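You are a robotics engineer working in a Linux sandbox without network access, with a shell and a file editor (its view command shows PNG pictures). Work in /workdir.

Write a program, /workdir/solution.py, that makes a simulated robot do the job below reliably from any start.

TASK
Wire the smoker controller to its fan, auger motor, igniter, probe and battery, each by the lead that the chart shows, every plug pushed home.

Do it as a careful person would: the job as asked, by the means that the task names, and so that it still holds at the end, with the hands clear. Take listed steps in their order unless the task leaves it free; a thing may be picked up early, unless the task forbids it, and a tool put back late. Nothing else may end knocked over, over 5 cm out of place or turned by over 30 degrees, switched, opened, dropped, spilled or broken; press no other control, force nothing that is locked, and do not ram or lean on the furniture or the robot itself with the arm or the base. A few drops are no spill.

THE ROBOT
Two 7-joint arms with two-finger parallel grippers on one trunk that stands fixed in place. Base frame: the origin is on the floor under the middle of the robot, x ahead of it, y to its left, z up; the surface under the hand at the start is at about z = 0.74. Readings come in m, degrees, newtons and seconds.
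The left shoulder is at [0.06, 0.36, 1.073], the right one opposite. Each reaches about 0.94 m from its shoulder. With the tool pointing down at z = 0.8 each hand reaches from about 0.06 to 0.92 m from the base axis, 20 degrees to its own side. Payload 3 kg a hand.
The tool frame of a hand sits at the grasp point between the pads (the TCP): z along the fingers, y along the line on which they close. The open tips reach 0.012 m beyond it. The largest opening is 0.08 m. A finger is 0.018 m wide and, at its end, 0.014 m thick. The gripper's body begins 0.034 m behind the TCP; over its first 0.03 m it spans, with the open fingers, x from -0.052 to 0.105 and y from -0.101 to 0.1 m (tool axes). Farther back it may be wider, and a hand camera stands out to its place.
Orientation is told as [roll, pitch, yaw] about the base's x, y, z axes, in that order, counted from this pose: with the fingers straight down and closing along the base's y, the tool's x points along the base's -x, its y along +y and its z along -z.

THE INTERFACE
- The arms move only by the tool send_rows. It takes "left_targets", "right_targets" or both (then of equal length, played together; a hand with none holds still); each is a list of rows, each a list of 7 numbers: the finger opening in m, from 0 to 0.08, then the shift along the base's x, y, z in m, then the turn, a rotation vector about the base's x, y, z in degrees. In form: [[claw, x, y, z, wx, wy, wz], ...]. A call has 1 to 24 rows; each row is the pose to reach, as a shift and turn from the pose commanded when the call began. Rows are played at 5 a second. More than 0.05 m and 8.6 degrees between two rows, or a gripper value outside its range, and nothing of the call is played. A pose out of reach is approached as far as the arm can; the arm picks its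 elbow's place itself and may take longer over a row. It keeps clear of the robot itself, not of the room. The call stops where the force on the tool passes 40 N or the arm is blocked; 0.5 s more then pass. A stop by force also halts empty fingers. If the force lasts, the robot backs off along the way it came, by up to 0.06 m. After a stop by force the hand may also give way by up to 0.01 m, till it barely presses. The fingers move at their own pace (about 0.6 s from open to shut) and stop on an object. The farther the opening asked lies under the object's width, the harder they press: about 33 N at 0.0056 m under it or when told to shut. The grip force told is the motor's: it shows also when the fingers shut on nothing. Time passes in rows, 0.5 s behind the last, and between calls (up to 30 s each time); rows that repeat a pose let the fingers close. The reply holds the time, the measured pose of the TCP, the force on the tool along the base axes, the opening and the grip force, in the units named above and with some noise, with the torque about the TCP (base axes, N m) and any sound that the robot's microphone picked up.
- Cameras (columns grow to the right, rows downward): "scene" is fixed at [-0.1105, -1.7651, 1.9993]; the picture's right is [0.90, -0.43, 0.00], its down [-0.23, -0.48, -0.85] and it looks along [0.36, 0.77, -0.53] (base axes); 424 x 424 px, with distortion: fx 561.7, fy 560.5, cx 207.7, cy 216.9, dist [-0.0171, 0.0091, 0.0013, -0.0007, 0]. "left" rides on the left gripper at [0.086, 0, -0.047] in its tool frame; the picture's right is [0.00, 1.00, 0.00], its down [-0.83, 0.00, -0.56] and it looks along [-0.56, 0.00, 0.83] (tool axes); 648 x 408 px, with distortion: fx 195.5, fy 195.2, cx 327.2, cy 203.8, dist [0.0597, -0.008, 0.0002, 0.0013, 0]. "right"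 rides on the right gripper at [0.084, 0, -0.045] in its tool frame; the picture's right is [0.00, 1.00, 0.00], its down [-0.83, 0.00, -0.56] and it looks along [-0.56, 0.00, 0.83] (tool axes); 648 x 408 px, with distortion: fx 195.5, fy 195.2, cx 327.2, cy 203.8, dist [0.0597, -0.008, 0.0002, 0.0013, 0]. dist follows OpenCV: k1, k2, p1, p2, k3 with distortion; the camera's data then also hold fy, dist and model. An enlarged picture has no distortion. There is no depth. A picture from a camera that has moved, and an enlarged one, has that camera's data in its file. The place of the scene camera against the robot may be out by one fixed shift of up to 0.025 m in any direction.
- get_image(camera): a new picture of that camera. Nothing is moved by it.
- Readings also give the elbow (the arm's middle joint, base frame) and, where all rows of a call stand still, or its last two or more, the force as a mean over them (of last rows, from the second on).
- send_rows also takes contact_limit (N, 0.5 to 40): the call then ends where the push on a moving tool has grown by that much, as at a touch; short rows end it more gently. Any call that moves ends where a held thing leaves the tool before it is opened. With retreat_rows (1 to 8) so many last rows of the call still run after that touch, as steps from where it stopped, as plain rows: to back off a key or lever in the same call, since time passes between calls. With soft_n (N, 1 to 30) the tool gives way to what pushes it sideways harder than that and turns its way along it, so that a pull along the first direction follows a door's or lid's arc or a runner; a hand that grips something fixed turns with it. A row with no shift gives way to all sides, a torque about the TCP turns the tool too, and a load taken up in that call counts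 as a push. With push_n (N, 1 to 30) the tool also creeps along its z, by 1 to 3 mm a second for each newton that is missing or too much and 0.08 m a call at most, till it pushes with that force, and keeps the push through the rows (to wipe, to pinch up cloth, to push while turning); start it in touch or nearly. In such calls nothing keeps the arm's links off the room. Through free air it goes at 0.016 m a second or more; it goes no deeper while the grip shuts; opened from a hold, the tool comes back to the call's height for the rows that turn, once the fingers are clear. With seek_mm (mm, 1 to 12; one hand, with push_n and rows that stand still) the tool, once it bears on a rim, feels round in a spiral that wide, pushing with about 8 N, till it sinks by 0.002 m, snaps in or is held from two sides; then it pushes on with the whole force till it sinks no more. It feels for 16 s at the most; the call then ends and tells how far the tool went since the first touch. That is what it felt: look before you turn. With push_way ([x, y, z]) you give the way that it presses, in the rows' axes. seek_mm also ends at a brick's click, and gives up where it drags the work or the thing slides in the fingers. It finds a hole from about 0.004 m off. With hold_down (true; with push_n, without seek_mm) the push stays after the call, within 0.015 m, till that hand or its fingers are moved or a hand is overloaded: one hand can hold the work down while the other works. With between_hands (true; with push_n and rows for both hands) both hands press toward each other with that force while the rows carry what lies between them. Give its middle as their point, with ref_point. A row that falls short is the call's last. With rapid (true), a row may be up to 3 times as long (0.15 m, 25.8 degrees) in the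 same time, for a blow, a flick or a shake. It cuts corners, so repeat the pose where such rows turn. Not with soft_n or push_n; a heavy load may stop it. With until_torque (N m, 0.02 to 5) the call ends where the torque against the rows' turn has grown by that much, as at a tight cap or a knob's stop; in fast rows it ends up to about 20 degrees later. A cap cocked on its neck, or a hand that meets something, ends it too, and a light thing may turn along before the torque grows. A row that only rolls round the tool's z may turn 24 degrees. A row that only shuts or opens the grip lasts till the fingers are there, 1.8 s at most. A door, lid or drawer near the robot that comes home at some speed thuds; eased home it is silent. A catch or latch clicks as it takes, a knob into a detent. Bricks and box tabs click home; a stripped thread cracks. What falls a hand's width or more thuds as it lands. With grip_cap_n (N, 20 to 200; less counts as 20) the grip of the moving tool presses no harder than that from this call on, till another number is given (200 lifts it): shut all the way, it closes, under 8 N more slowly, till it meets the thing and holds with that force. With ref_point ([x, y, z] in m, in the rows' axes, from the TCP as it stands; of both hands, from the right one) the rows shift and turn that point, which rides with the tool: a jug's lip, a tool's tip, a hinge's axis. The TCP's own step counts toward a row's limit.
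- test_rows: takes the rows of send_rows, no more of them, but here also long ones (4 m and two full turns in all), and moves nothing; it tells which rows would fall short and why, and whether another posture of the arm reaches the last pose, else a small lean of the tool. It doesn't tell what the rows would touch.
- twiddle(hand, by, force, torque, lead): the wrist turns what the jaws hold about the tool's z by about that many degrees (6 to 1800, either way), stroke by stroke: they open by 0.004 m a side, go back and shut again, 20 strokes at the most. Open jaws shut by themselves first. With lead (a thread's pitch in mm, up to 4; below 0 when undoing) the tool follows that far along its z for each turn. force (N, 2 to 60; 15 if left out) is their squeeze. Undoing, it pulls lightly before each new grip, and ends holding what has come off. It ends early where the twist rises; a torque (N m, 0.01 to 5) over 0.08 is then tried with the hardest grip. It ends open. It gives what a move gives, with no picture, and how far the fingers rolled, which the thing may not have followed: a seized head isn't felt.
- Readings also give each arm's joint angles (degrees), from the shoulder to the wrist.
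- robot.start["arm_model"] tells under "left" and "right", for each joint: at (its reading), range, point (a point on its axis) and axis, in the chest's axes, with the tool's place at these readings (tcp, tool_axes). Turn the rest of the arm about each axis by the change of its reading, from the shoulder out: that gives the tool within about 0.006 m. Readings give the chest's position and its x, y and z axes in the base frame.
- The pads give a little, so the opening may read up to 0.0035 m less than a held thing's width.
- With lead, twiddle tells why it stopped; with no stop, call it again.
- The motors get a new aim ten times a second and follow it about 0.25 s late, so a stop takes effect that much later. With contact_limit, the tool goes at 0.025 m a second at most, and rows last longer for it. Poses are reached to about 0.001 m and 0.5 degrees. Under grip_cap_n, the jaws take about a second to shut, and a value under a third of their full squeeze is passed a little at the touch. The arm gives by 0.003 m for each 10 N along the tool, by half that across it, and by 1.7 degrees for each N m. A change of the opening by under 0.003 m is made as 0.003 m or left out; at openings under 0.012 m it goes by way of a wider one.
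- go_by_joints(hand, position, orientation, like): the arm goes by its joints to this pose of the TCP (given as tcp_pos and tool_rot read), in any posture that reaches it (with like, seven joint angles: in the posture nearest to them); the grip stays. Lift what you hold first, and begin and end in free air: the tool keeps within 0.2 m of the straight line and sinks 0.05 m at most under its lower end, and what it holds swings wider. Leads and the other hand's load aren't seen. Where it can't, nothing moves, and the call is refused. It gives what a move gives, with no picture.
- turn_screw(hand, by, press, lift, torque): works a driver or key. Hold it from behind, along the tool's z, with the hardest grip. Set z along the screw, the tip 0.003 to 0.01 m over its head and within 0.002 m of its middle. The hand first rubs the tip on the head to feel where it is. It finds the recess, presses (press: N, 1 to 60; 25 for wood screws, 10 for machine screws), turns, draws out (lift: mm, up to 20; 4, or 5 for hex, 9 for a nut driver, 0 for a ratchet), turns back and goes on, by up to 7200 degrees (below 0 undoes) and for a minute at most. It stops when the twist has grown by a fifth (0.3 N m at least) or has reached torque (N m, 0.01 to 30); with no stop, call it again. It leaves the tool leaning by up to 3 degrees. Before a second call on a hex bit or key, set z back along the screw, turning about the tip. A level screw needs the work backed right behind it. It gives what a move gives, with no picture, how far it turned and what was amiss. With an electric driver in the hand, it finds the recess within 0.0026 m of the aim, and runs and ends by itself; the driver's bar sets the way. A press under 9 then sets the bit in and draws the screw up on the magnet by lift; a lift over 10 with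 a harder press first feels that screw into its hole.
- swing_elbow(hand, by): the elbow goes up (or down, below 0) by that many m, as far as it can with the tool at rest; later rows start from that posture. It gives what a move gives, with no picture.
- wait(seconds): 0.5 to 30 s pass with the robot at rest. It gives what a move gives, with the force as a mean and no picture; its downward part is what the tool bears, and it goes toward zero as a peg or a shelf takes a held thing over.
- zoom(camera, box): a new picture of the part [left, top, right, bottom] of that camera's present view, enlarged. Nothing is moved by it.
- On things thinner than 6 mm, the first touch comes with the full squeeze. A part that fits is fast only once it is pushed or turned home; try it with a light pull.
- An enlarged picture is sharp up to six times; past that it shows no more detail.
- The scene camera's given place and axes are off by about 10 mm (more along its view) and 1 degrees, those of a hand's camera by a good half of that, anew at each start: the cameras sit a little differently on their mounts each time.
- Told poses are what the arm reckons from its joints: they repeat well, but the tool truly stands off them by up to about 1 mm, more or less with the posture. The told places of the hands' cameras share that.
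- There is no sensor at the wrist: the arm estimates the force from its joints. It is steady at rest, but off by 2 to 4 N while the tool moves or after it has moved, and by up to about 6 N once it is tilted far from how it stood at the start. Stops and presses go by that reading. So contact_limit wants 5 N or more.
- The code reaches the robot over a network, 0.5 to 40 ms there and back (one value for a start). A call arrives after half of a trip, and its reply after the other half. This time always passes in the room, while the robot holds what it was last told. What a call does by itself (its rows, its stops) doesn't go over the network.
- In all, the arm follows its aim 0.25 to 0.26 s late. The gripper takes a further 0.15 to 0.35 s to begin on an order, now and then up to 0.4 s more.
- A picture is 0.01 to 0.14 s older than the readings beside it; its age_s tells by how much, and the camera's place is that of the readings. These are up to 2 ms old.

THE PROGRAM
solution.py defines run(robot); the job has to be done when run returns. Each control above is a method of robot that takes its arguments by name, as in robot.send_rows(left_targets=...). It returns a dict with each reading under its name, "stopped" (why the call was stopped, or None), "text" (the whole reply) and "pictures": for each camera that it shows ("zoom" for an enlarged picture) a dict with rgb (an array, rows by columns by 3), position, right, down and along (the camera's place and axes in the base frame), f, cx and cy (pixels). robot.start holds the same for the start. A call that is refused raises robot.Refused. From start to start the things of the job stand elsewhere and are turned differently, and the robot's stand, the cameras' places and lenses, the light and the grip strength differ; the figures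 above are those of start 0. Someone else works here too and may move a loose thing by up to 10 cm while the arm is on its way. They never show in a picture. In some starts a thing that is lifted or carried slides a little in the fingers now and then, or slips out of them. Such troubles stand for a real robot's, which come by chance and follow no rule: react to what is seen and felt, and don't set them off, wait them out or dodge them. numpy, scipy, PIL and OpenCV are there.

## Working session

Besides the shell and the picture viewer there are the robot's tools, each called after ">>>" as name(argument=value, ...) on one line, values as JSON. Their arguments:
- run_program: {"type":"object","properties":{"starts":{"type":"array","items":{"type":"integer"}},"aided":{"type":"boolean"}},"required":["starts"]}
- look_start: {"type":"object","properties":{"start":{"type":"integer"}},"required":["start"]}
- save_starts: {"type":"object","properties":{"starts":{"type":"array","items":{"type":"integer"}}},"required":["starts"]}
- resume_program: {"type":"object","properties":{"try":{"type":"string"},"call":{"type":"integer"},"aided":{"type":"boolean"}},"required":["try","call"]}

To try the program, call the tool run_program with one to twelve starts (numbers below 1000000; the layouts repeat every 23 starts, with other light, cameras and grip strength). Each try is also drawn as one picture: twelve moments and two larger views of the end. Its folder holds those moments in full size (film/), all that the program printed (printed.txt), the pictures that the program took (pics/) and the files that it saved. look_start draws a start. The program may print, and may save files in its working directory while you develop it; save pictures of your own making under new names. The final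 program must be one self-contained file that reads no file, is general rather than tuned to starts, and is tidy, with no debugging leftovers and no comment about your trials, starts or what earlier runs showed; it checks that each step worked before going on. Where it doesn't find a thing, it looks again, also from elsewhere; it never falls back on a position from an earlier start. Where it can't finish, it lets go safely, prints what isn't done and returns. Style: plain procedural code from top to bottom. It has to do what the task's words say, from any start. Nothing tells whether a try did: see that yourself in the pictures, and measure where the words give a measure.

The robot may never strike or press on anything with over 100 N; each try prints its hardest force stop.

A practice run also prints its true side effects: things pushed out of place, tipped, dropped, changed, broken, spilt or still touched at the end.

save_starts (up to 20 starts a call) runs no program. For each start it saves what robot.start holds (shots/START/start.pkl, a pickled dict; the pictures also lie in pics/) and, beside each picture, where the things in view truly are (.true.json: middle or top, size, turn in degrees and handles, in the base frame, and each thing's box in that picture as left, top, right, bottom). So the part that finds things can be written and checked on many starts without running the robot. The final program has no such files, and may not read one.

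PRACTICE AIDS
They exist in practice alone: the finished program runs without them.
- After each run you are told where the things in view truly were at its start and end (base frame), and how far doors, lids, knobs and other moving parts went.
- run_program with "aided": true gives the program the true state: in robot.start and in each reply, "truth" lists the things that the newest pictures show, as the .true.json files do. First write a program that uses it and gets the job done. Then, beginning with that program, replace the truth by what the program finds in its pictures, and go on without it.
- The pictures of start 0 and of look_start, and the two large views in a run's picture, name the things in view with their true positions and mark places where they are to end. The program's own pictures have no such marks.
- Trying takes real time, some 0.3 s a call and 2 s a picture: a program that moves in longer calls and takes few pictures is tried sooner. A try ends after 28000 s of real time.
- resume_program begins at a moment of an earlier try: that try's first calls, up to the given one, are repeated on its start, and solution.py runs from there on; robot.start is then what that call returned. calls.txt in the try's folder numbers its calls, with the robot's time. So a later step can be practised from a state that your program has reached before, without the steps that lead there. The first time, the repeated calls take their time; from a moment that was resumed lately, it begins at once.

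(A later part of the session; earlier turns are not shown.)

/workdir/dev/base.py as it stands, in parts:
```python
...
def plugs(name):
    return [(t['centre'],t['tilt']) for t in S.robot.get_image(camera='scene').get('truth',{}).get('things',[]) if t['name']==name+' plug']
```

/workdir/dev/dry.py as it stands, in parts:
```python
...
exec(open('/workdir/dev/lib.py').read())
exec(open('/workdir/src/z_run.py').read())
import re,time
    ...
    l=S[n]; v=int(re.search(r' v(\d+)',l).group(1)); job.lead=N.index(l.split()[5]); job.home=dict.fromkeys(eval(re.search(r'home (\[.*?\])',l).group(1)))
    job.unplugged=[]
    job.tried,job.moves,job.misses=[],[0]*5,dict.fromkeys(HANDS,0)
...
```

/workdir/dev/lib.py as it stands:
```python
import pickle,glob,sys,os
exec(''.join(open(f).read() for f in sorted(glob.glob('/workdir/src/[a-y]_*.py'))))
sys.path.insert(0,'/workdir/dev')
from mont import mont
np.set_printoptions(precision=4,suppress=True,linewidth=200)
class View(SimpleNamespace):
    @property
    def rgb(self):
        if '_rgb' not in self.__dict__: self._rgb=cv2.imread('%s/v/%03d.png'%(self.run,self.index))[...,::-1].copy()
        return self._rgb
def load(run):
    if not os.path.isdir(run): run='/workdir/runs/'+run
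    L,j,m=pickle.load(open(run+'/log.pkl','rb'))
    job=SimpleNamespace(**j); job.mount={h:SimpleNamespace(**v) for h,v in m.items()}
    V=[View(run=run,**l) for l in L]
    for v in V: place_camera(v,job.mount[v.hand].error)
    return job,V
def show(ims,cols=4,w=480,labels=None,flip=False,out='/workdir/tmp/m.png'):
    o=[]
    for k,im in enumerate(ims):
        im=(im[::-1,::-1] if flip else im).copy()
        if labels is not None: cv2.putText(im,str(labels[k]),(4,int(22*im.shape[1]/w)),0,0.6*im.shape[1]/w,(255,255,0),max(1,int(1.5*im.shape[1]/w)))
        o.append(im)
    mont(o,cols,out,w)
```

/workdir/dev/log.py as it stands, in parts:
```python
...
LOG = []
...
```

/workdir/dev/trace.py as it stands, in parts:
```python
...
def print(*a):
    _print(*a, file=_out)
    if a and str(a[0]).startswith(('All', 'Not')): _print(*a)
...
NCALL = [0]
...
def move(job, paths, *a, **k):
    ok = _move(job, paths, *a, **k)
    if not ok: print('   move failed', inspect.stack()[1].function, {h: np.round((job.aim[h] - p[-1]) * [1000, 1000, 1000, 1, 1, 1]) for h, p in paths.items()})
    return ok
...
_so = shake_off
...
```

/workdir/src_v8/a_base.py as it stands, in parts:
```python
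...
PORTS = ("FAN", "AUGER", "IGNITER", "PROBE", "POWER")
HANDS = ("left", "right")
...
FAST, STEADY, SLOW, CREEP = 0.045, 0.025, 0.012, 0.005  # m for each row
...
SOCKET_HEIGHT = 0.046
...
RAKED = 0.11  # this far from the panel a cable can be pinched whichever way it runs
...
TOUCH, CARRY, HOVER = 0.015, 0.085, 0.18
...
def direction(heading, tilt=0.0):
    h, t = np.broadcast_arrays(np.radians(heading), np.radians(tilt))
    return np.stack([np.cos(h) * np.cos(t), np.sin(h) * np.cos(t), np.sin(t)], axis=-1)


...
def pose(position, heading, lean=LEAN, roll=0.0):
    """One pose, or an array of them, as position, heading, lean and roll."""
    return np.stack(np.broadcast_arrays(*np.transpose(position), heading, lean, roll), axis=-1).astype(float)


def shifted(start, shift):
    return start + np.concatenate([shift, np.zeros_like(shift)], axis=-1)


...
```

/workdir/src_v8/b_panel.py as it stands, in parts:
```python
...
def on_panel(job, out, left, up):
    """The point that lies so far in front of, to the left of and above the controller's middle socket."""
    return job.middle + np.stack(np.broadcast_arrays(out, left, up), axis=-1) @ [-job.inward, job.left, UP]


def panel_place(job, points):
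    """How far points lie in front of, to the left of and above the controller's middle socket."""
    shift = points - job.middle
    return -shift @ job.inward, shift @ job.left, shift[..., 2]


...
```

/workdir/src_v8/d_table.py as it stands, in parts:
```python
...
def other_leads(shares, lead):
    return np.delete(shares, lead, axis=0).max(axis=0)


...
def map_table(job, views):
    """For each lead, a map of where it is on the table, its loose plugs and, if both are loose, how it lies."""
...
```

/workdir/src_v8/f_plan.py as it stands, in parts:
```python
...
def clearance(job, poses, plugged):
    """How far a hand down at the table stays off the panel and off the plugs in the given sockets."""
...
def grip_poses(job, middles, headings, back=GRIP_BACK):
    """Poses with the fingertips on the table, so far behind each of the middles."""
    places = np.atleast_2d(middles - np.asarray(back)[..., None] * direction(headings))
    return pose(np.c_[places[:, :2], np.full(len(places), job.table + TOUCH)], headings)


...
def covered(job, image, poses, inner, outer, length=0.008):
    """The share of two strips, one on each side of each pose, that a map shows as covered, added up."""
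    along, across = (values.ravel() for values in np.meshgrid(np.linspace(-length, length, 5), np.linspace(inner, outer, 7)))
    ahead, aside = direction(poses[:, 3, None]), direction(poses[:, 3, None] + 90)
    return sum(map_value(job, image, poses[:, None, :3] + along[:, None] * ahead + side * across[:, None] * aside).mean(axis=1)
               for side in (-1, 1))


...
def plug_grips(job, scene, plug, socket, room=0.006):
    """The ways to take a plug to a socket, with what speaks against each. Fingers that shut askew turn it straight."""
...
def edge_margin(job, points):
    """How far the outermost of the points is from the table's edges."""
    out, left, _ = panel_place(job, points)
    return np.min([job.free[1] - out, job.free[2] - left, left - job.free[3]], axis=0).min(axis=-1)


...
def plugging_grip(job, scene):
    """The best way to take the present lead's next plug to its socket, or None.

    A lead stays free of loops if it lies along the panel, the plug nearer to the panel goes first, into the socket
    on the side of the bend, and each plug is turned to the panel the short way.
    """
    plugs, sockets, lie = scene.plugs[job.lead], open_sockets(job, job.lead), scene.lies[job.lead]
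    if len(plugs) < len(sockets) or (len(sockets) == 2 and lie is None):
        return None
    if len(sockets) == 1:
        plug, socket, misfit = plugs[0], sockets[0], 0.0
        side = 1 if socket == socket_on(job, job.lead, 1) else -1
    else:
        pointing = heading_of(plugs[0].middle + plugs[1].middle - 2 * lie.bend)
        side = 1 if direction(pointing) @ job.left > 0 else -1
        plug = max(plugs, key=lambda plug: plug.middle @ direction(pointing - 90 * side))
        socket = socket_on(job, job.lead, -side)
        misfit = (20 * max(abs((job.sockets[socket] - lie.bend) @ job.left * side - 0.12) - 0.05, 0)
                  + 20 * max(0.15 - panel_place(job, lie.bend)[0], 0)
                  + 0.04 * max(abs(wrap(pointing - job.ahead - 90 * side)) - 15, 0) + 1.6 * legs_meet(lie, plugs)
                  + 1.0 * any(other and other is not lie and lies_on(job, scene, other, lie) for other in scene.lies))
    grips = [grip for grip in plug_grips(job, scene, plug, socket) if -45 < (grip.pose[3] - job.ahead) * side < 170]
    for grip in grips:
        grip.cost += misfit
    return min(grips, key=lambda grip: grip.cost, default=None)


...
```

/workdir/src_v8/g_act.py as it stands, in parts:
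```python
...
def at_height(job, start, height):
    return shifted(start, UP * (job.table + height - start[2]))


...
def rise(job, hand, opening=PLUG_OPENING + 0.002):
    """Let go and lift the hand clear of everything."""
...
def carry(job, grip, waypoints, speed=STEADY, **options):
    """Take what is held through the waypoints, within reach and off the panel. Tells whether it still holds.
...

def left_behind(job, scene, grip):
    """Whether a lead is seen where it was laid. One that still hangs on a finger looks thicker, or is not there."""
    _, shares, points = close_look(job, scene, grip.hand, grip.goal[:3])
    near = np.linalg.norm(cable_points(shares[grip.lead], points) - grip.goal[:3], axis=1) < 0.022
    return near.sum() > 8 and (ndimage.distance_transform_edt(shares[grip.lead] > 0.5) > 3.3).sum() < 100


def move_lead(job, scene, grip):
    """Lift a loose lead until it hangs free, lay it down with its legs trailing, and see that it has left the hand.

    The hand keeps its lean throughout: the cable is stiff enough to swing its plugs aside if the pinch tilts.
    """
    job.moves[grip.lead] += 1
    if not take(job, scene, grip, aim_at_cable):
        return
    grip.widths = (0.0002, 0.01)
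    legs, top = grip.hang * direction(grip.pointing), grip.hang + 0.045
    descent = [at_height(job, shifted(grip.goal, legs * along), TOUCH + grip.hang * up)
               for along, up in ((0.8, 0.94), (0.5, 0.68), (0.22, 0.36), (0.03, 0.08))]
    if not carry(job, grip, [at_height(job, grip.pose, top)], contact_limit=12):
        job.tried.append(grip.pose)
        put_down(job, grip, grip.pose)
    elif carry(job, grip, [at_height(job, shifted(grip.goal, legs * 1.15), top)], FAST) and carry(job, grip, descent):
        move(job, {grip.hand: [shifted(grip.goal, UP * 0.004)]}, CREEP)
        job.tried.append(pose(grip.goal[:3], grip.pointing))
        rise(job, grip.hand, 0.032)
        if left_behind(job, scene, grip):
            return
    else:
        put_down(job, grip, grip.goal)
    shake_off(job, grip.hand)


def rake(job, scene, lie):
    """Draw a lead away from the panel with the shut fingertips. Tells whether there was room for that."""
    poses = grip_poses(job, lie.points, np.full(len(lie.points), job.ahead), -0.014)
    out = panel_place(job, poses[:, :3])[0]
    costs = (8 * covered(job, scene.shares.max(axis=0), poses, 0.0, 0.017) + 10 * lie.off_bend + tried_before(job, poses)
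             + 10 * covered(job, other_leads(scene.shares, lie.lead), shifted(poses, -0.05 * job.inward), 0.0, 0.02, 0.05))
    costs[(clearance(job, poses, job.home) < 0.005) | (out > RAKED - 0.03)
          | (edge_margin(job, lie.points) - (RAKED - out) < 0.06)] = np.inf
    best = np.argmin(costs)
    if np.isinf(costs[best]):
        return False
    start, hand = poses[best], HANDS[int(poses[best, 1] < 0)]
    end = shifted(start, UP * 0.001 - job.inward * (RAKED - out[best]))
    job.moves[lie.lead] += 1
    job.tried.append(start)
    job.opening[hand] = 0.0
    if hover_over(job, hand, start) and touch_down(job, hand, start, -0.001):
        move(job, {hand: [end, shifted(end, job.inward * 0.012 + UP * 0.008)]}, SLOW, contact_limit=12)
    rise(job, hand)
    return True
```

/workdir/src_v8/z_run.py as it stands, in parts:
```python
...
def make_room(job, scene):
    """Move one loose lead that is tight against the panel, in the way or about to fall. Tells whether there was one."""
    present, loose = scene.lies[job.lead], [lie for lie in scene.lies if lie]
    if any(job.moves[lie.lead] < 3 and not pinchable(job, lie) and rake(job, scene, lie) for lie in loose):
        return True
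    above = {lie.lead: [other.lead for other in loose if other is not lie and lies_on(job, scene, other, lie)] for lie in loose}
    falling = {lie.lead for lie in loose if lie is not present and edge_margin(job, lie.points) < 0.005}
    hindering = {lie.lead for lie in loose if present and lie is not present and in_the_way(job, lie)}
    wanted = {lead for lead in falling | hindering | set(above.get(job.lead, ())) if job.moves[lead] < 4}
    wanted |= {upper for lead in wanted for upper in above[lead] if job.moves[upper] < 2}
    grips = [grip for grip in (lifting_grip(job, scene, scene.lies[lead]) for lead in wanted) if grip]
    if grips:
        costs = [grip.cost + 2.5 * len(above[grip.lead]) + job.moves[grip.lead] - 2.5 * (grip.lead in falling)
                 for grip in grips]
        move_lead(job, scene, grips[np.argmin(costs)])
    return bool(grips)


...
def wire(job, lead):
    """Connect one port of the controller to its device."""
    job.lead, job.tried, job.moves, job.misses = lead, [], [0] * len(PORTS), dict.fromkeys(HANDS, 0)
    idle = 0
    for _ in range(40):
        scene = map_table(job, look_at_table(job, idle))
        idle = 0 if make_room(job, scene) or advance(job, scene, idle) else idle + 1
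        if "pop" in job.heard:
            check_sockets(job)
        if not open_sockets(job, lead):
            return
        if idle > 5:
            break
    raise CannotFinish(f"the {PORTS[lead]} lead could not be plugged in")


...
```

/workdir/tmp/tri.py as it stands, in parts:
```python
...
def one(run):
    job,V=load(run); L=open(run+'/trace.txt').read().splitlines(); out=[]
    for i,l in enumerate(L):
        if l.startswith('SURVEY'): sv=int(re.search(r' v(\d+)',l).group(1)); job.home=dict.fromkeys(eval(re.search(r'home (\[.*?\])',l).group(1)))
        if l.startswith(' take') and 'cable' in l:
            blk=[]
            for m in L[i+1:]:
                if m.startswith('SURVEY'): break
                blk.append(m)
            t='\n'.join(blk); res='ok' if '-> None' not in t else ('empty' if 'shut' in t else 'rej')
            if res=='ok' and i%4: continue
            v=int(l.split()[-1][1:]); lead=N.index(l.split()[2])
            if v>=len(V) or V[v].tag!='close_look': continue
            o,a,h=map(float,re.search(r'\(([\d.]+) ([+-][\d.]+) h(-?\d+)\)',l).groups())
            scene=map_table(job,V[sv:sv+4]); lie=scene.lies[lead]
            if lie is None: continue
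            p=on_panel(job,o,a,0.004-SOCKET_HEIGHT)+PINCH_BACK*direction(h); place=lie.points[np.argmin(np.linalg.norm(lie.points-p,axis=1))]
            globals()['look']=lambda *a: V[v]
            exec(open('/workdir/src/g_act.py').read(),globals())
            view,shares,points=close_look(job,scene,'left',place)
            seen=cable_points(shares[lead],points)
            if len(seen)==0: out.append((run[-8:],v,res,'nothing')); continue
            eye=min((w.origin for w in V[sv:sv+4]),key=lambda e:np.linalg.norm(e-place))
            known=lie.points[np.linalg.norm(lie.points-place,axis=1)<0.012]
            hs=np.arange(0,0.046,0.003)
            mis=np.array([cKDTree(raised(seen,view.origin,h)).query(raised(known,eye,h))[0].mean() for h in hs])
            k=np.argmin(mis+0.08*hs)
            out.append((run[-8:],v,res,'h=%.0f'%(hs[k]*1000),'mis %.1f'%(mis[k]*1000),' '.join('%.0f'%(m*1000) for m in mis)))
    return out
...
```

View /workdir/tmp/m.png

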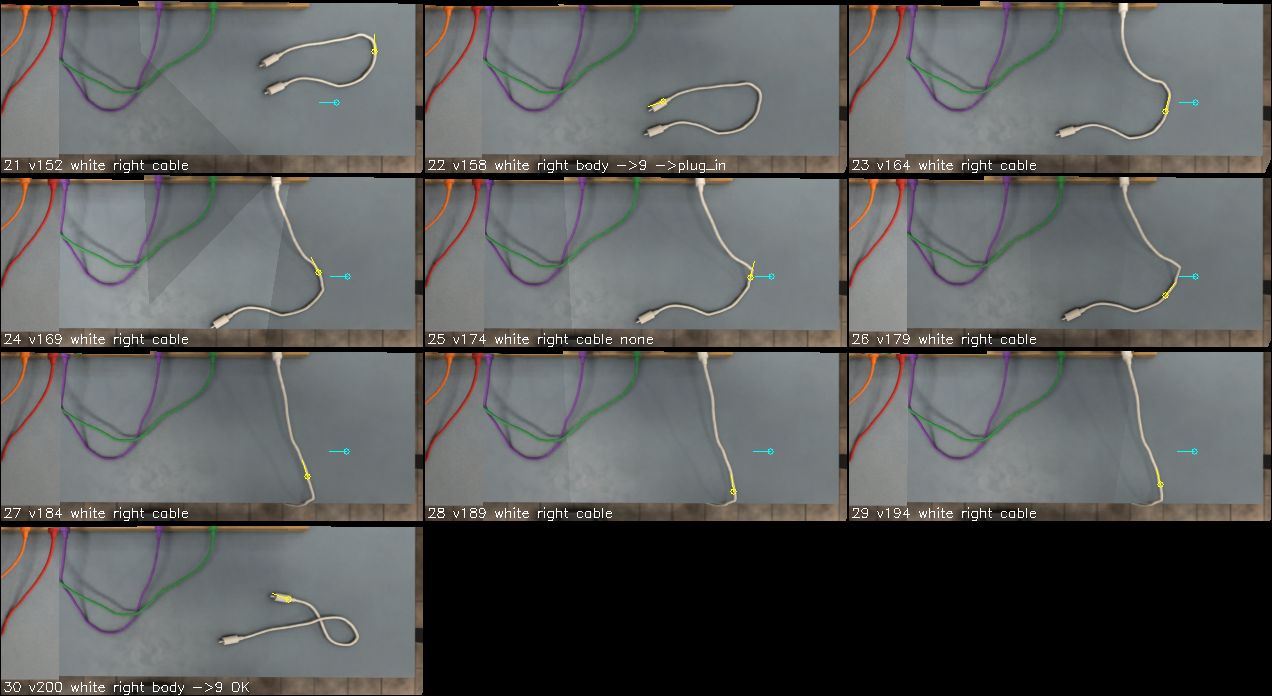

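```bash
cd /workdir; awk '/^SURVEY/{n++} n==23' runs/033_start196/trace.txt | cut -c1-220; sed -n 490,516p runs/033_start196/calls.txt | cut -c1-200; cat dev/trace.py; cat dev/state.py
```

```text
SURVEY #485 v158 t853 lead white home [0, 1, 2, 3, 5, 6, 7, 8] w(0.222 -0.314 h112) w(0.176 -0.320 h121)
   direct 0.58
 take wire white right body (0.171 -0.330 h109) cost 0.58 #485 v162
   shut w=0.0116 z=-0.5 F [0.9 0.2 4.8] open 0.022 q [20, 40, -17, 111, 45, 50, -149]
   plug_in socket 9 #491 v163
   ring [0.  0.5 0.5]
   free -10.7 -0.8 1.0 bias [ 0.3 -1.1  0.5]
   push p15 -2.7 -1.0 1.0 lean 24 dt 3  F-16
   push p23 -2.6 -1.0 1.1 lean 24 dt 2  F-23
   push p27 1.9 -1.1 0.5 lean 24 dt 2  F-26
   push R23 0.7 -1.1 -1.9 lean 33 dt 3  F-24
   push R23 4.8 -1.5 3.5 lean 17 dt 3  F-18
   push p4 4.9 -1.3 4.1 lean 18 dt 2  F-7
   free -12.0 -1.0 0.6 bias [ 0.3 -1.1  0.5]
   push S23 1.9 -1.1 2.7 lean 21 dt 7  F-4
   push p23 2.2 -1.2 2.6 lean 20 dt 2  F-24
   push p27 2.5 -1.0 2.2 lean 20 dt 2  F-27
   push R23 0.6 -1.4 0.3 lean 30 dt 3  F-23
   push R23 6.2 -0.9 6.9 lean 13 dt 3  F-22
   push p4 6.0 -0.9 6.9 lean 14 dt 2  F-5
   !! #512 t912 stopped in row 5 (right hand): the held thing left the tool; the commanded pose is now the measured one []
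   move failed plug_in {'right': array([ 9.,  0.,  4., -0.,  0.,  0.])}
   push p4 -16.8 -0.5 2.2 lean 24 dt 2  F-4
490 863.3 s send_rows
491 864.2 s send_rows
492 869.1 s send_rows
493 870.7 s send_rows
494 870.7 s zoom
495 871.9 s send_rows
496 873.0 s send_rows
497 875.9 s send_rows
498 878.1 s send_rows
499 880.2 s send_rows
500 883.1 s send_rows
501 885.9 s send_rows
502 887.6 s send_rows
503 889.4 s send_rows
504 890.3 s send_rows
505 891.2 s send_rows
506 898.6 s send_rows
507 900.8 s send_rows
508 902.9 s send_rows
509 905.6 s send_rows
510 908.4 s send_rows
511 910.1 s send_rows
512 911.5 s send_rows
513 912.6 s send_rows
514 913.5 s send_rows
515 915.3 s send_rows
516 916.2 s send_rows
# ======== dev tracing
import io, builtins, inspect
np.set_printoptions(precision=3, suppress=True, linewidth=200)
NAMES = ['orange', 'red', 'purple', 'green', 'white']
_out = open('trace.txt', 'w', buffering=1)
_print = builtins.print
def print(*a):
    _print(*a, file=_out)
    if a and str(a[0]).startswith(('All', 'Not')): _print(*a)
def _pp(job, p):
    o, l, u = panel_place(job, p[:3]); return '(%.3f %+.3f h%.0f)' % (o, l, p[3])
NCALL = [0]
class _R:
    def __init__(s, r): s._r = r; s.start = r.start; s.Refused = r.Refused
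    def __getattr__(s, n):
        f = getattr(s._r, n)
        def g(**k):
            NCALL[0] += 1
            r = f(**k)
            h = [l for l in r['text'].splitlines() if l.startswith('heard') and 'snap' not in l or 'short' in l]
            st = r.get('stopped') or ''
            if (st and 'it sank and bears' not in st) or h: print('   !! #%d t%.0f' % (NCALL[0], r.get('t', 0)), st[:160], [x[:170] for x in h])
            return r
        return g
_run = run
def run(robot):
    return _run(_R(robot))
_move = move
def move(job, paths, *a, **k):
    ok = _move(job, paths, *a, **k)
    if not ok: print('   move failed', inspect.stack()[1].function, {h: np.round((job.aim[h] - p[-1]) * [1000, 1000, 1000, 1, 1, 1]) for h, p in paths.items()})
    return ok
_map = map_table
def map_table(job, views):
    scene = _map(job, views)
    print('SURVEY #%d v%d t%.0f lead %s home %s' % (NCALL[0], views[0].index, job.reading['t'], NAMES[job.lead], sorted(job.home)),
          ' '.join(NAMES[p.lead][0] + _pp(job, np.r_[p.middle, p.heading]) for ps in scene.plugs for p in ps))
    return scene
_take = take
def take(job, scene, g, aim):
    print(' take', inspect.stack()[2].function, NAMES[g.lead], g.hand, 'body' if hasattr(g, 'socket') else 'cable s=%.2f o=%.3f' % (2 * LEG - g.hang, g.opening), _pp(job, g.pose), 'cost %.2f' % g.cost, '#%d v%d' % (NCALL[0], len(LOG)))
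    if hasattr(g, 'goal'): print('   place', _pp(job, np.r_[g.goal[:3], g.pointing]), 'hand %.0f' % g.goal[3])
    m = _take(job, scene, g, aim)
    if not m: print('   -> None')
    return m
_sf = set_fingers
def set_fingers(job, hand, o):
    was = job.opening[hand]; w = _sf(job, hand, o)
    if o == 0: print('   shut w=%.4f z=%.1f F' % (w, (measured_pose(job, hand)[2] - job.table - TOUCH) * 1000), force_on(job, hand), 'open %.3f' % was, 'q', np.round(job.reading[hand + '_joint angles']).astype(int).tolist())
    return w
_pg = plugging_grip
def plugging_grip(job, scene):
    g = _pg(job, scene); print('   direct %.2f' % (g.cost if g else np.inf)); return g
_pi = plug_in
def plug_in(job, scene, g):
    print('   plug_in socket', g.socket, '#%d v%d' % (NCALL[0], len(LOG))); return _pi(job, scene, g)
_ss = sight_socket
_S = [None]
def sight_socket(job, g):
    h = _S[0] = _ss(job, g)
    if h is not None: print('   ring', np.round((h - socket_pose(job, g.socket, 0))[:3] * 1000, 1))
    return h
_press = press
def press(job, hand, force, *a, **k):
    if force == 15 or 'seek_mm' in k: print('   free %.1f %.1f %.1f' % tuple((job.aim[hand] - _S[0])[:3] * 1000), 'bias', np.round(job.bias[hand] * 1000, 1))
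    t = job.reading['t']; s = _press(job, hand, force, *a, **k)
    print('   push %s%.0f %.1f %.1f %.1f lean %.0f dt %.0f' % ('S' if 'seek_mm' in k else 'R' if 'soft_n' in k else 'p', force, *((job.aim[hand] - _S[0])[:3] * 1000), job.aim[hand][4], job.reading['t'] - t), 'snap' if s else '', 'F%.0f' % force_on(job, hand)[0])
    return s
_rk = rake
def rake(job, scene, lie):
    n = NCALL[0]; r = _rk(job, scene, lie)
    print('   RAKE', NAMES[lie.lead], r, _pp(job, job.tried[-1]) if r else '', '#%d' % n); return r
_un = unplug
def unplug(job, scene, s):
    print('   UNPLUG', s, '#%d' % NCALL[0]); return _un(job, scene, s)
_cs = check_sockets
def check_sockets(job):
    _cs(job); print('   CHECK', sorted(job.home), 't%.0f' % job.reading['t'])
_uw = unwind
def unwind(job, hand, goal):
    q, t = np.round(job.reading[hand + '_joint angles']), job.reading['t']; _uw(job, hand, goal)
    print('   UNWIND', hand[0], q.astype(int).tolist(), '->', np.round(job.reading[hand + '_joint angles']).astype(int).tolist(), 'dt %.1f' % (job.reading['t'] - t), np.round(job.aim[hand] - goal, 3))
_so = shake_off
def shake_off(job, hand):
    print('   SHAKE', hand[0], '#%d v%d' % (NCALL[0], len(LOG))); return _so(job, hand)
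_ch = cable_height
def cable_height(scene, grip, view, seen):
    h, m = _ch(scene, grip, view, seen)
    if h is None or h > 0.004: print('   H%s' % (None if h is None else round(h * 1000)))
    return h, m
# state.py RUN -> prints python source that rebuilds the job of that run (for resume experiments)
import sys,pickle,base64,numpy as np
from types import SimpleNamespace
L,j,m=pickle.load(open('/workdir/runs/%s/log.pkl'%sys.argv[1],'rb'))
def plain(v):
    if isinstance(v,np.ndarray): return ('A',v.tolist())
    if isinstance(v,np.generic): return v.item()
    if isinstance(v,dict): return {k:plain(x) for k,x in v.items()}
    if isinstance(v,list): return [plain(x) for x in v]
    if isinstance(v,tuple): return tuple(plain(x) for x in v)
    return v
keep=('shoulder','free','left','inward','ahead','middle','table','sockets','ports','colours')
print('_STATE=%r'%(plain(({k:j[k] for k in keep},m)),))
print('''
def _un(v):
    if isinstance(v,tuple) and len(v)==2 and isinstance(v[0],str) and v[0]=='A': return np.array(v[1])
    if isinstance(v,dict): return {k:_un(x) for k,x in v.items()}
    if isinstance(v,list): return [_un(x) for x in v]
    if isinstance(v,tuple): return tuple(_un(x) for x in v)
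    return v
def restore(robot,home,lead):
    j,m=_un(_STATE)
    job=SimpleNamespace(robot=robot,reading=robot.start,heard='',aim={},home=set(home),lead=lead,failed=[],moves=[0]*5,**j)
    job.mount={h:SimpleNamespace(**v) for h,v in m.items()}
    for v in job.mount.values(): v.lens['rgb']=np.zeros((408,648,3),np.uint8)
    job.aim={h:measured_pose(job,h) for h in HANDS}
    job.opening={h:(0.0 if robot.start[h+'_gripper_force']>5 else robot.start[h+'_width']) for h in HANDS}
    return job
''')
```

```bash
cd /workdir; python3 dev/seq.py 033_start200 0 16 2.4 0.5 -0.66 && cp tmp/m.png tmp/m1.png; python3 dev/seq.py 033_start200 21 29 1.8 0.1 -0.66
```

```text
34 surveys
34 surveys
```

View /workdir/tmp/m1.png

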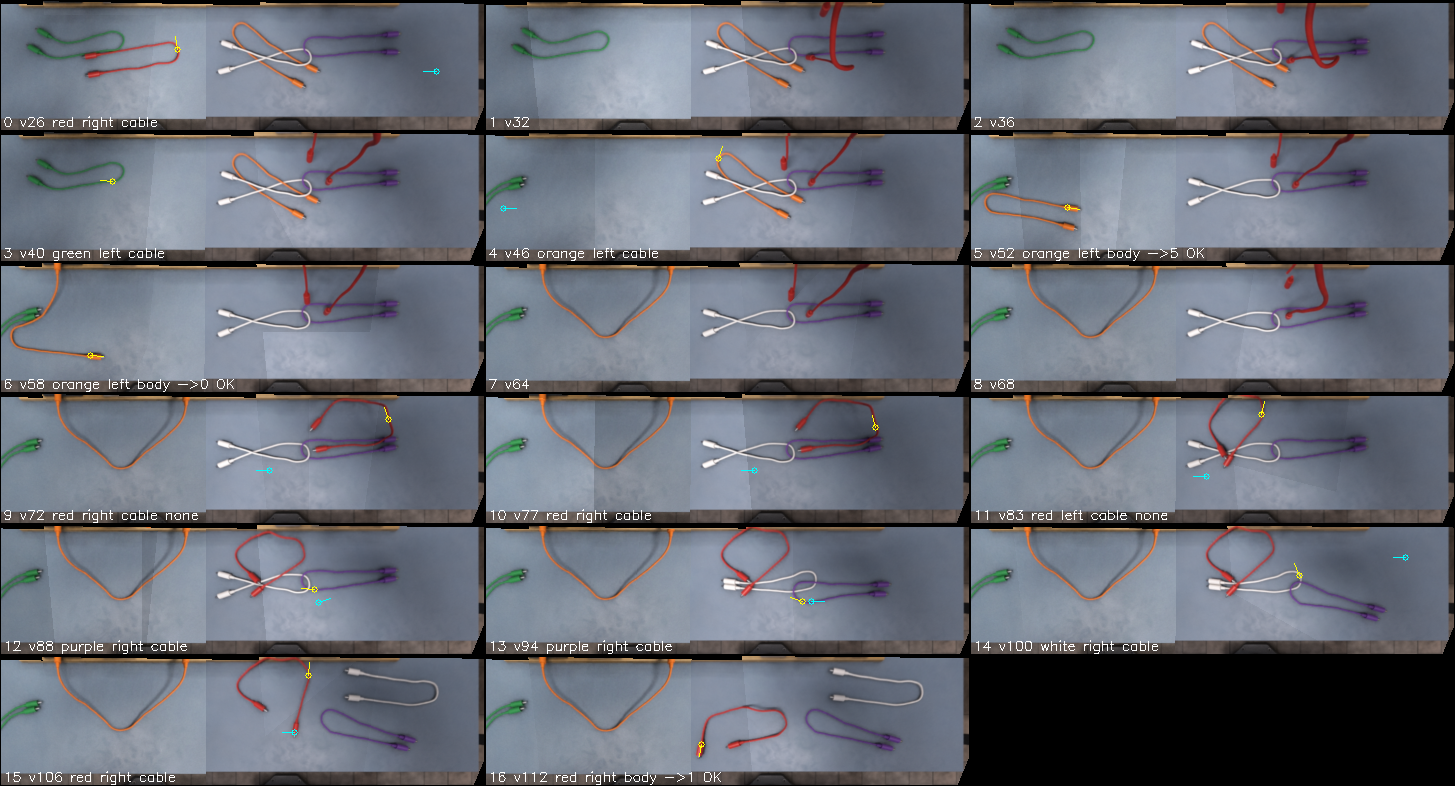

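View /workdir/tmp/m.png

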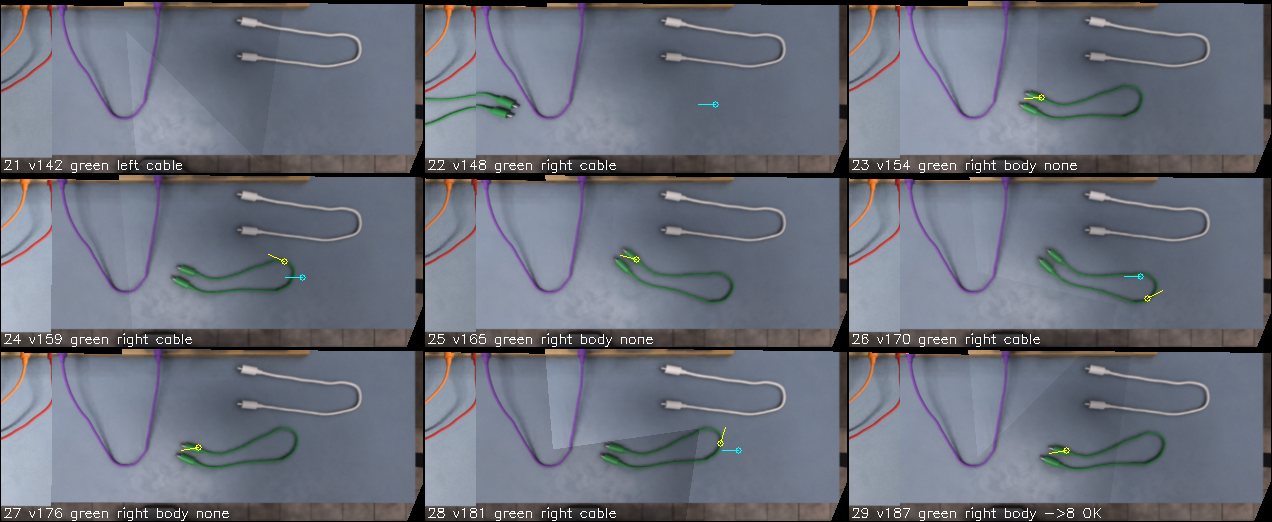

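```bash
cd /workdir; cat tmp/s1.py; for d in runs/032_* runs/033_*; do n=$(grep -c ' cable s=' $d/trace.txt); echo $d lifts $n $(grep -E 'SHAKE' $d/trace.txt | tr '\n' ' '); done; awk '/^SURVEY/{n++} n==1' runs/033_start200/trace.txt | cut -c1-220; python3 tmp/s1.py 033_start200 "[30,31]" 2 600
```

```text
exec(open('/workdir/dev/lib.py').read())
job,V=load(sys.argv[1]); idx=eval(sys.argv[2])
cols=int(sys.argv[3]) if len(sys.argv)>3 else 4
w=int(sys.argv[4]) if len(sys.argv)>4 else 400
show([V[i].rgb for i in idx],cols,w,['%d %s'%(i,V[i].tag[:8]) for i in idx],flip=len(sys.argv)>5)
runs/032_start161 lifts 10
runs/032_start162 lifts 8
runs/032_start171 lifts 12
runs/032_start176 lifts 7
runs/032_start177 lifts 5
runs/032_start182 lifts 10
runs/032_start183 lifts 9
runs/032_start188 lifts 13 SHAKE r #314 v135
runs/032_start189 lifts 8
runs/032_start191 lifts 12
runs/032_start192 lifts 8
runs/032_start195 lifts 9
runs/033_start184 lifts 10
runs/033_start186 lifts 11
runs/033_start187 lifts 11
runs/033_start190 lifts 13
runs/033_start193 lifts 10
runs/033_start196 lifts 21 SHAKE r #535 v169 SHAKE r #556 v174 SHAKE r #589 v184 SHAKE r #610 v189 SHAKE r #631 v194
runs/033_start197 lifts 10
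runs/033_start198 lifts 46 SHAKE r #347 v120
runs/033_start200 lifts 17 SHAKE r #54 v32 SHAKE r #208 v83
runs/033_start201 lifts 10
runs/033_start202 lifts 13
runs/033_start203 lifts 9
SURVEY #41 v26 t26 lead orange home [] o(0.186 -0.211 h-119) o(0.150 -0.245 h-115) r(0.165 +0.278 h100) r(0.121 +0.285 h99) p(0.112 -0.434 h-91) p(0.070 -0.436 h-86) g(0.104 +0.420 h61) g(0.066 +0.399 h61) w(0.094 -0.044
 take make_room red right cable s=0.23 o=0.020 (0.106 +0.076 h8) cost 0.80 #41 v30
   place (0.158 -0.544 h90) hand -2
   shut w=0.0025 z=0.3 F [-2.4 -1.9  4. ] open 0.020 q [17, 69, 31, 70, -67, 37, 67]
   SHAKE r #54 v32
```

View /workdir/tmp/m.png

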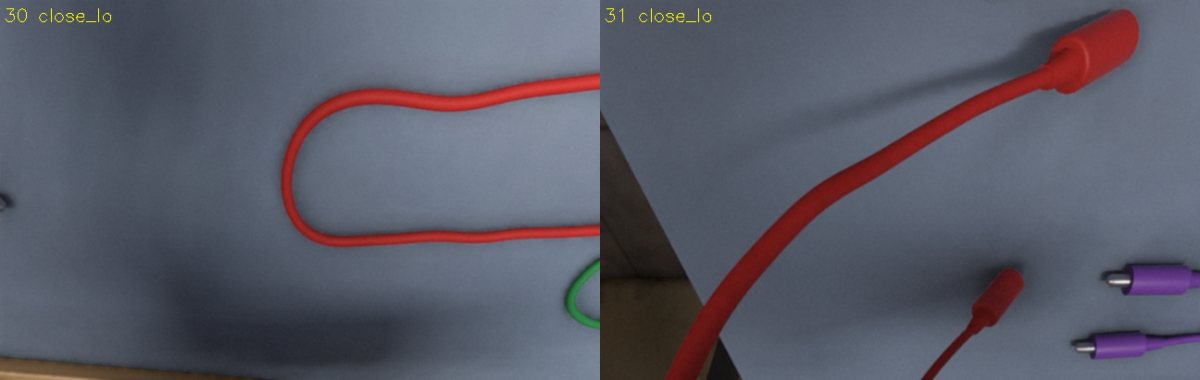

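```bash
cd /workdir; awk '/^SURVEY/{n++} n==6' runs/033_start186/trace.txt | cut -c1-260; awk '/^SURVEY/{n++} n==5' runs/033_start197/trace.txt | cut -c1-260; grep -h 'shut' runs/033_*/trace.txt | awk '{print $3}' | tr -d 'z=' | sort -n | awk '{a[NR]=$1} END{print a[1],a[int(NR*.05)],a[int(NR*.5)],a[int(NR*.9)]}'
```

```text
SURVEY #126 v55 t194 lead orange home [] o(0.133 -0.226 h-123) o(0.174 -0.205 h-120) r(0.151 -0.353 h96) r(0.202 -0.356 h99) p(0.064 -0.454 h-74) p(0.104 -0.471 h-74) g(0.094 +0.408 h-55) g(0.049 +0.435 h-55) w(0.089 +0.010 h78) w(0.019 +0.025 h82)
 take make_room orange left cable s=0.22 o=0.020 (0.050 -0.040 h-12) cost 0.63 #126 v59
   place (0.173 +0.441 h-90) hand 16
   !! #130 t205 stopped in row 7 (left hand): the force on the tool passed its limit at 40 N (the readings are from after the stop); the commanded pose is now the measured one []
   move failed touch_down {'left': array([-0., -0.,  2., -0.,  0., -0.])}
   shut w=0.0021 z=1.0 F [-0.7 -1.1 -0.2] open 0.020 q [42, 56, -19, 93, 4, 13, 35]
SURVEY #115 v50 t170 lead orange home [] o(0.233 -0.179 h-101) o(0.191 -0.188 h-101) r(0.059 -0.194 h94) r(0.123 -0.199 h101) p(0.138 -0.351 h-70) p(0.087 -0.333 h-63) g(0.099 +0.410 h-49) g(0.055 +0.436 h-47) w(0.176 -0.344 h73) w(0.110 -0.351 h67)
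   direct 12.69
 take advance orange left cable s=0.23 o=0.020 (0.134 -0.063 h-38) cost 0.49 #115 v54
   place (0.173 +0.440 h-90) hand 0
   !! #119 t179 stopped in row 7 (left hand): the force on the tool passed its limit at 40 N (the readings are from after the stop); the commanded pose is now the measured one []
   move failed touch_down {'left': array([ 1., -1.,  1., -0., -0., -0.])}
   shut w=0.0023 z=0.1 F [ 0.  -0.4 -0.8] open 0.020 q [30, 49, 3, 104, 14, 4, -22]
-1.6 -0.8 -0.1 0.9
```

```bash
cd /workdir; python3 - <<'E'
def sub(p,a,b):
    s=open(p).read(); assert s.count(a)==1,(p,a,s.count(a)); open(p,'w').write(s.replace(a,b))
# A: rake
sub('src/g_act.py',"""    costs[(clearance(job, poses, job.home) < 0.005) | (out > RAKED - 0.03)
          | (edge_margin(job, lie.points) - (RAKED - out) < 0.06)] = np.inf
""","""    room = job.free[1] - panel_place(job, lie.points)[0].max() - 0.06
    costs[(clearance(job, poses, job.home) < 0.005) | (RAKED - out < 0.03) | (RAKED - out > room)] = np.inf
""")
sub('src/g_act.py',"""    job.moves[lie.lead] += 1
    job.tried.append(start)
""","""    job.rakes[lie.lead] += 1
    job.tried.append(start)
""")
sub('src/z_run.py',"job.moves[lie.lead] < 3 and not pinchable","job.rakes[lie.lead] < 4 and not pinchable")
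sub('src/z_run.py',"""    job.lead, job.tried, job.moves, job.misses = lead, [], [0] * len(PORTS), dict.fromkeys(HANDS, 0)
""","""    job.lead, job.tried, job.misses = lead, [], dict.fromkeys(HANDS, 0)
    job.moves, job.rakes = [0] * len(PORTS), [0] * len(PORTS)
""")
# B: backwards plugs as a last resort
sub('src/f_plan.py',"""    grips = [grip for grip in plug_grips(job, scene, plug, socket) if -45 < (grip.pose[3] - job.ahead) * side < 170]
    for grip in grips:
        grip.cost += misfit
""","""    grips = plug_grips(job, scene, plug, socket)
    backwards = 3.6 / (1 + sum(map(job.unplugged.count, job.ports[job.lead])))
    for grip in grips:
        grip.cost += misfit + (0 if -45 < (grip.pose[3] - job.ahead) * side < 170 else backwards)
""")
# E: shake off low, at the laying place
s=open('src/g_act.py').read()
a=s.index('def shake_off'); b=s.index('def left_behind')
s=s[:a]+'''def laying_way(job, grip, goal):
    """Poses that bring a hanging lead down to a goal with its legs trailing; at the first it still hangs free."""
    legs = grip.hang * direction(grip.pointing)
    return [at_height(job, shifted(goal, legs * along), TOUCH + grip.hang * up)
            for along, up in ((1.15, 1.13), (0.8, 0.94), (0.5, 0.68), (0.22, 0.36), (0.03, 0.08))]


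def shake_off(job, grip):
    """Lay a lead that may be caught on a finger once more, and roll the open hand both ways so that it falls off."""
    place = on_panel(job, 0.15, panel_place(job, grip.goal[:3])[1], CARRY - SOCKET_HEIGHT)
    heading = job.ahead + 180 * round((grip.goal[3] - job.ahead) / 180)
    way = laying_way(job, grip, pose(place, heading))[:-1]
    if move(job, {grip.hand: [at_height(job, job.aim[grip.hand], way[0][2] - job.table), *way]}, STEADY, contact_limit=12):
        job.opening[grip.hand] = 0.08
        for roll in (0, 50, -50, 0):
            move(job, {grip.hand: [pose(place, heading, 10, roll)]}, STEADY, settle=3)
    rise(job, grip.hand)


'''+s[b:]
open('src/g_act.py','w').write(s)
sub('src/g_act.py',"""    legs, top = grip.hang * direction(grip.pointing), grip.hang + 0.045
    descent = [at_height(job, shifted(grip.goal, legs * along), TOUCH + grip.hang * up)
               for along, up in ((0.8, 0.94), (0.5, 0.68), (0.22, 0.36), (0.03, 0.08))]
    if not carry(job, grip, [at_height(job, grip.pose, top)], contact_limit=12):
""","""    over, *descent = laying_way(job, grip, grip.goal)
    if not carry(job, grip, [at_height(job, grip.pose, over[2] - job.table)], contact_limit=12):
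""")
sub('src/g_act.py',"carry(job, grip, [at_height(job, shifted(grip.goal, legs * 1.15), top)], FAST)","carry(job, grip, [over], FAST)")
sub('src/g_act.py',"    shake_off(job, grip.hand)\n","    shake_off(job, grip)\n")
sub('dev/trace.py',"""def shake_off(job, hand):
    print('   SHAKE', hand[0], '#%d v%d' % (NCALL[0], len(LOG))); return _so(job, hand)""","""def shake_off(job, grip):
    print('   SHAKE', grip.hand[0], '#%d v%d' % (NCALL[0], len(LOG))); return _so(job, grip)""")
s=open('dev/state.py').read()
s=s.replace("home=set(home),lead=lead,failed=[],moves=[0]*5,**j)","home=dict.fromkeys(home),lead=lead,tried=[],moves=[0]*5,rakes=[0]*5,unplugged=[],misses=dict.fromkeys(HANDS,0),bias={h:np.zeros(3) for h in HANDS},**j)")
open('dev/state.py','w').write(s)
s=open('dev/dry.py').read()
s=s.replace("job.unplugged=[]","job.unplugged=[]; job.rakes=[0]*5")
open('dev/dry.py','w').write(s)
E
python3 dev/dry.py 033_start198 "[13,14,15,18,19,20]"; cat dev/log.py; sed -n 50,56p runs/033_start200/calls.txt
```

```text
13 g [0, 0, 0, 1, 2] dinf  lift w r (0.070 -0.455 h-17) -> (0.158 -0.545 h90) hand -15 c0.41  1.1s
14 g [0, 0, 0, 1, 2] dinf  rake r (0.074 -0.326 h-0)  0.8s
15 g [0, 0, 0, 1, 2] dinf  lift g r (0.114 -0.338 h92) -> (0.175 -0.422 h90) hand 88 c3.92  1.1s
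18 g [0, 0, 0, 2, 2] d5.10  lift g r (0.144 -0.449 h21) -> (0.173 -0.424 h90) hand 0 c1.00  1.7s
19 g [0, 0, 0, 2, 2] d4.47  lift g r (0.172 -0.424 h-5) -> (0.173 -0.424 h90) hand -8 c1.01  1.7s
20 g [0, 0, 0, 2, 2] d5.02  lift g r (0.176 -0.464 h-9) -> (0.173 -0.424 h90) hand -6 c1.10  1.6s


# ======== dev logging
import pickle, os, time
_look = look
LOG = []
def look(job, hand, points):
    view = _look(job, hand, points)
    import inspect
    view.tag = inspect.stack()[1].function
    view.index = len(LOG)
    view.t = job.reading['t']
    os.makedirs('v', exist_ok=True)
    cv2.imwrite('v/%03d.png' % view.index, view.rgb[..., ::-1])
    LOG.append({k: v for k, v in vars(view).items() if k != 'rgb'} | {'aim': job.aim[hand].copy(), 'width': job.reading[hand + '_width']})
    pickle.dump((LOG, {k: v for k, v in vars(job).items() if k not in ('robot', 'reading', 'mount', 'map')},
                 {h: {k: (v if k != 'lens' else {a: b for a, b in v.items() if a != 'rgb'}) for k, v in vars(m).items()} for h, m in job.mount.items()}), open('log.pkl', 'wb'))
    return view
50 55.3 s send_rows
51 56.6 s send_rows
52 58.0 s send_rows
53 60.0 s send_rows
54 60.1 s zoom
55 62.8 s send_rows
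56 65.4 s send_rows
```

```bash
cd /workdir; cat > tmp/r1.py <<'E'
exec(open('/workdir/dev/lib.py').read())
exec(open('/workdir/src/z_run.py').read())
import re
run='033_start198'; job,V=load(run)
S=[l for l in open('/workdir/runs/%s/trace.txt'%run) if l.startswith('SURVEY')]
for n in (14,15):
    l=S[n]; v=int(re.search(r' v(\d+)',l).group(1)); job.lead=3; job.home=dict.fromkeys(eval(re.search(r'home (\[.*?\])',l).group(1))); job.tried=[]
    scene=map_table(job,V[v:v+4]); lie=scene.lies[3]
    print(job.free, [np.round(panel_place(job,p.middle),3) for p in scene.plugs[3]], np.round(panel_place(job,lie.bend),3))
    poses = grip_poses(job, lie.points, np.full(len(lie.points), job.ahead), -0.014)
    out,left,_=panel_place(job,poses[:,:3])
    a=8 * covered(job, scene.shares.max(axis=0), poses, 0.0, 0.017); b=10 * lie.off_bend; c=10 * covered(job, other_leads(scene.shares, lie.lead), shifted(poses, -0.05 * job.inward), 0.0, 0.02, 0.05)
    cl=clearance(job,poses,job.home)
    for i in np.argsort(lie.from_plug)[::22]: print('s%.3f out%.3f left%.3f  cov%.1f off%.1f oth%.1f cl%.3f'%(lie.from_plug[i],out[i],left[i],a[i],b[i],c[i],cl[i]))
E
python3 tmp/r1.py
```

```text
(0.012, np.float64(0.264), np.float64(0.6359999999999999), np.float64(-0.6240000000000001)) [array([ 0.09 , -0.309, -0.04 ])] [ 0.098 -0.372 -0.042]
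s0.003 out0.076 left-0.310  cov1.9 off2.2 oth0.0 cl0.025
s0.008 out0.072 left-0.306  cov0.0 off2.2 oth0.0 cl0.021
s0.010 out0.082 left-0.314  cov5.9 off2.1 oth0.0 cl0.052
s0.013 out0.074 left-0.300  cov0.3 off2.1 oth0.0 cl0.023
s0.017 out0.076 left-0.296  cov1.6 off2.1 oth0.0 cl0.025
s0.026 out0.080 left-0.332  cov1.3 off2.0 oth0.0 cl0.050
s0.045 out0.080 left-0.350  cov0.0 off1.8 oth1.4 cl0.050
s0.062 out0.084 left-0.366  cov0.1 off1.6 oth3.7 cl0.054
(0.012, np.float64(0.264), np.float64(0.6359999999999999), np.float64(-0.6240000000000001)) [array([ 0.122, -0.31 , -0.04 ])] [ 0.104 -0.392 -0.042]
s0.003 out0.108 left-0.310  cov1.8 off2.2 oth0.0 cl0.057
s0.008 out0.112 left-0.314  cov5.2 off2.2 oth0.0 cl0.082
s0.011 out0.108 left-0.318  cov2.5 off2.1 oth0.0 cl0.078
s0.013 out0.110 left-0.300  cov1.7 off2.1 oth0.0 cl0.059
s0.017 out0.108 left-0.324  cov3.1 off2.1 oth0.0 cl0.078
s0.026 out0.104 left-0.332  cov0.9 off2.0 oth0.0 cl0.074
s0.044 out0.098 left-0.348  cov0.1 off1.8 oth3.3 cl0.068
s0.064 out0.094 left-0.366  cov0.0 off1.6 oth3.9 cl0.064
```

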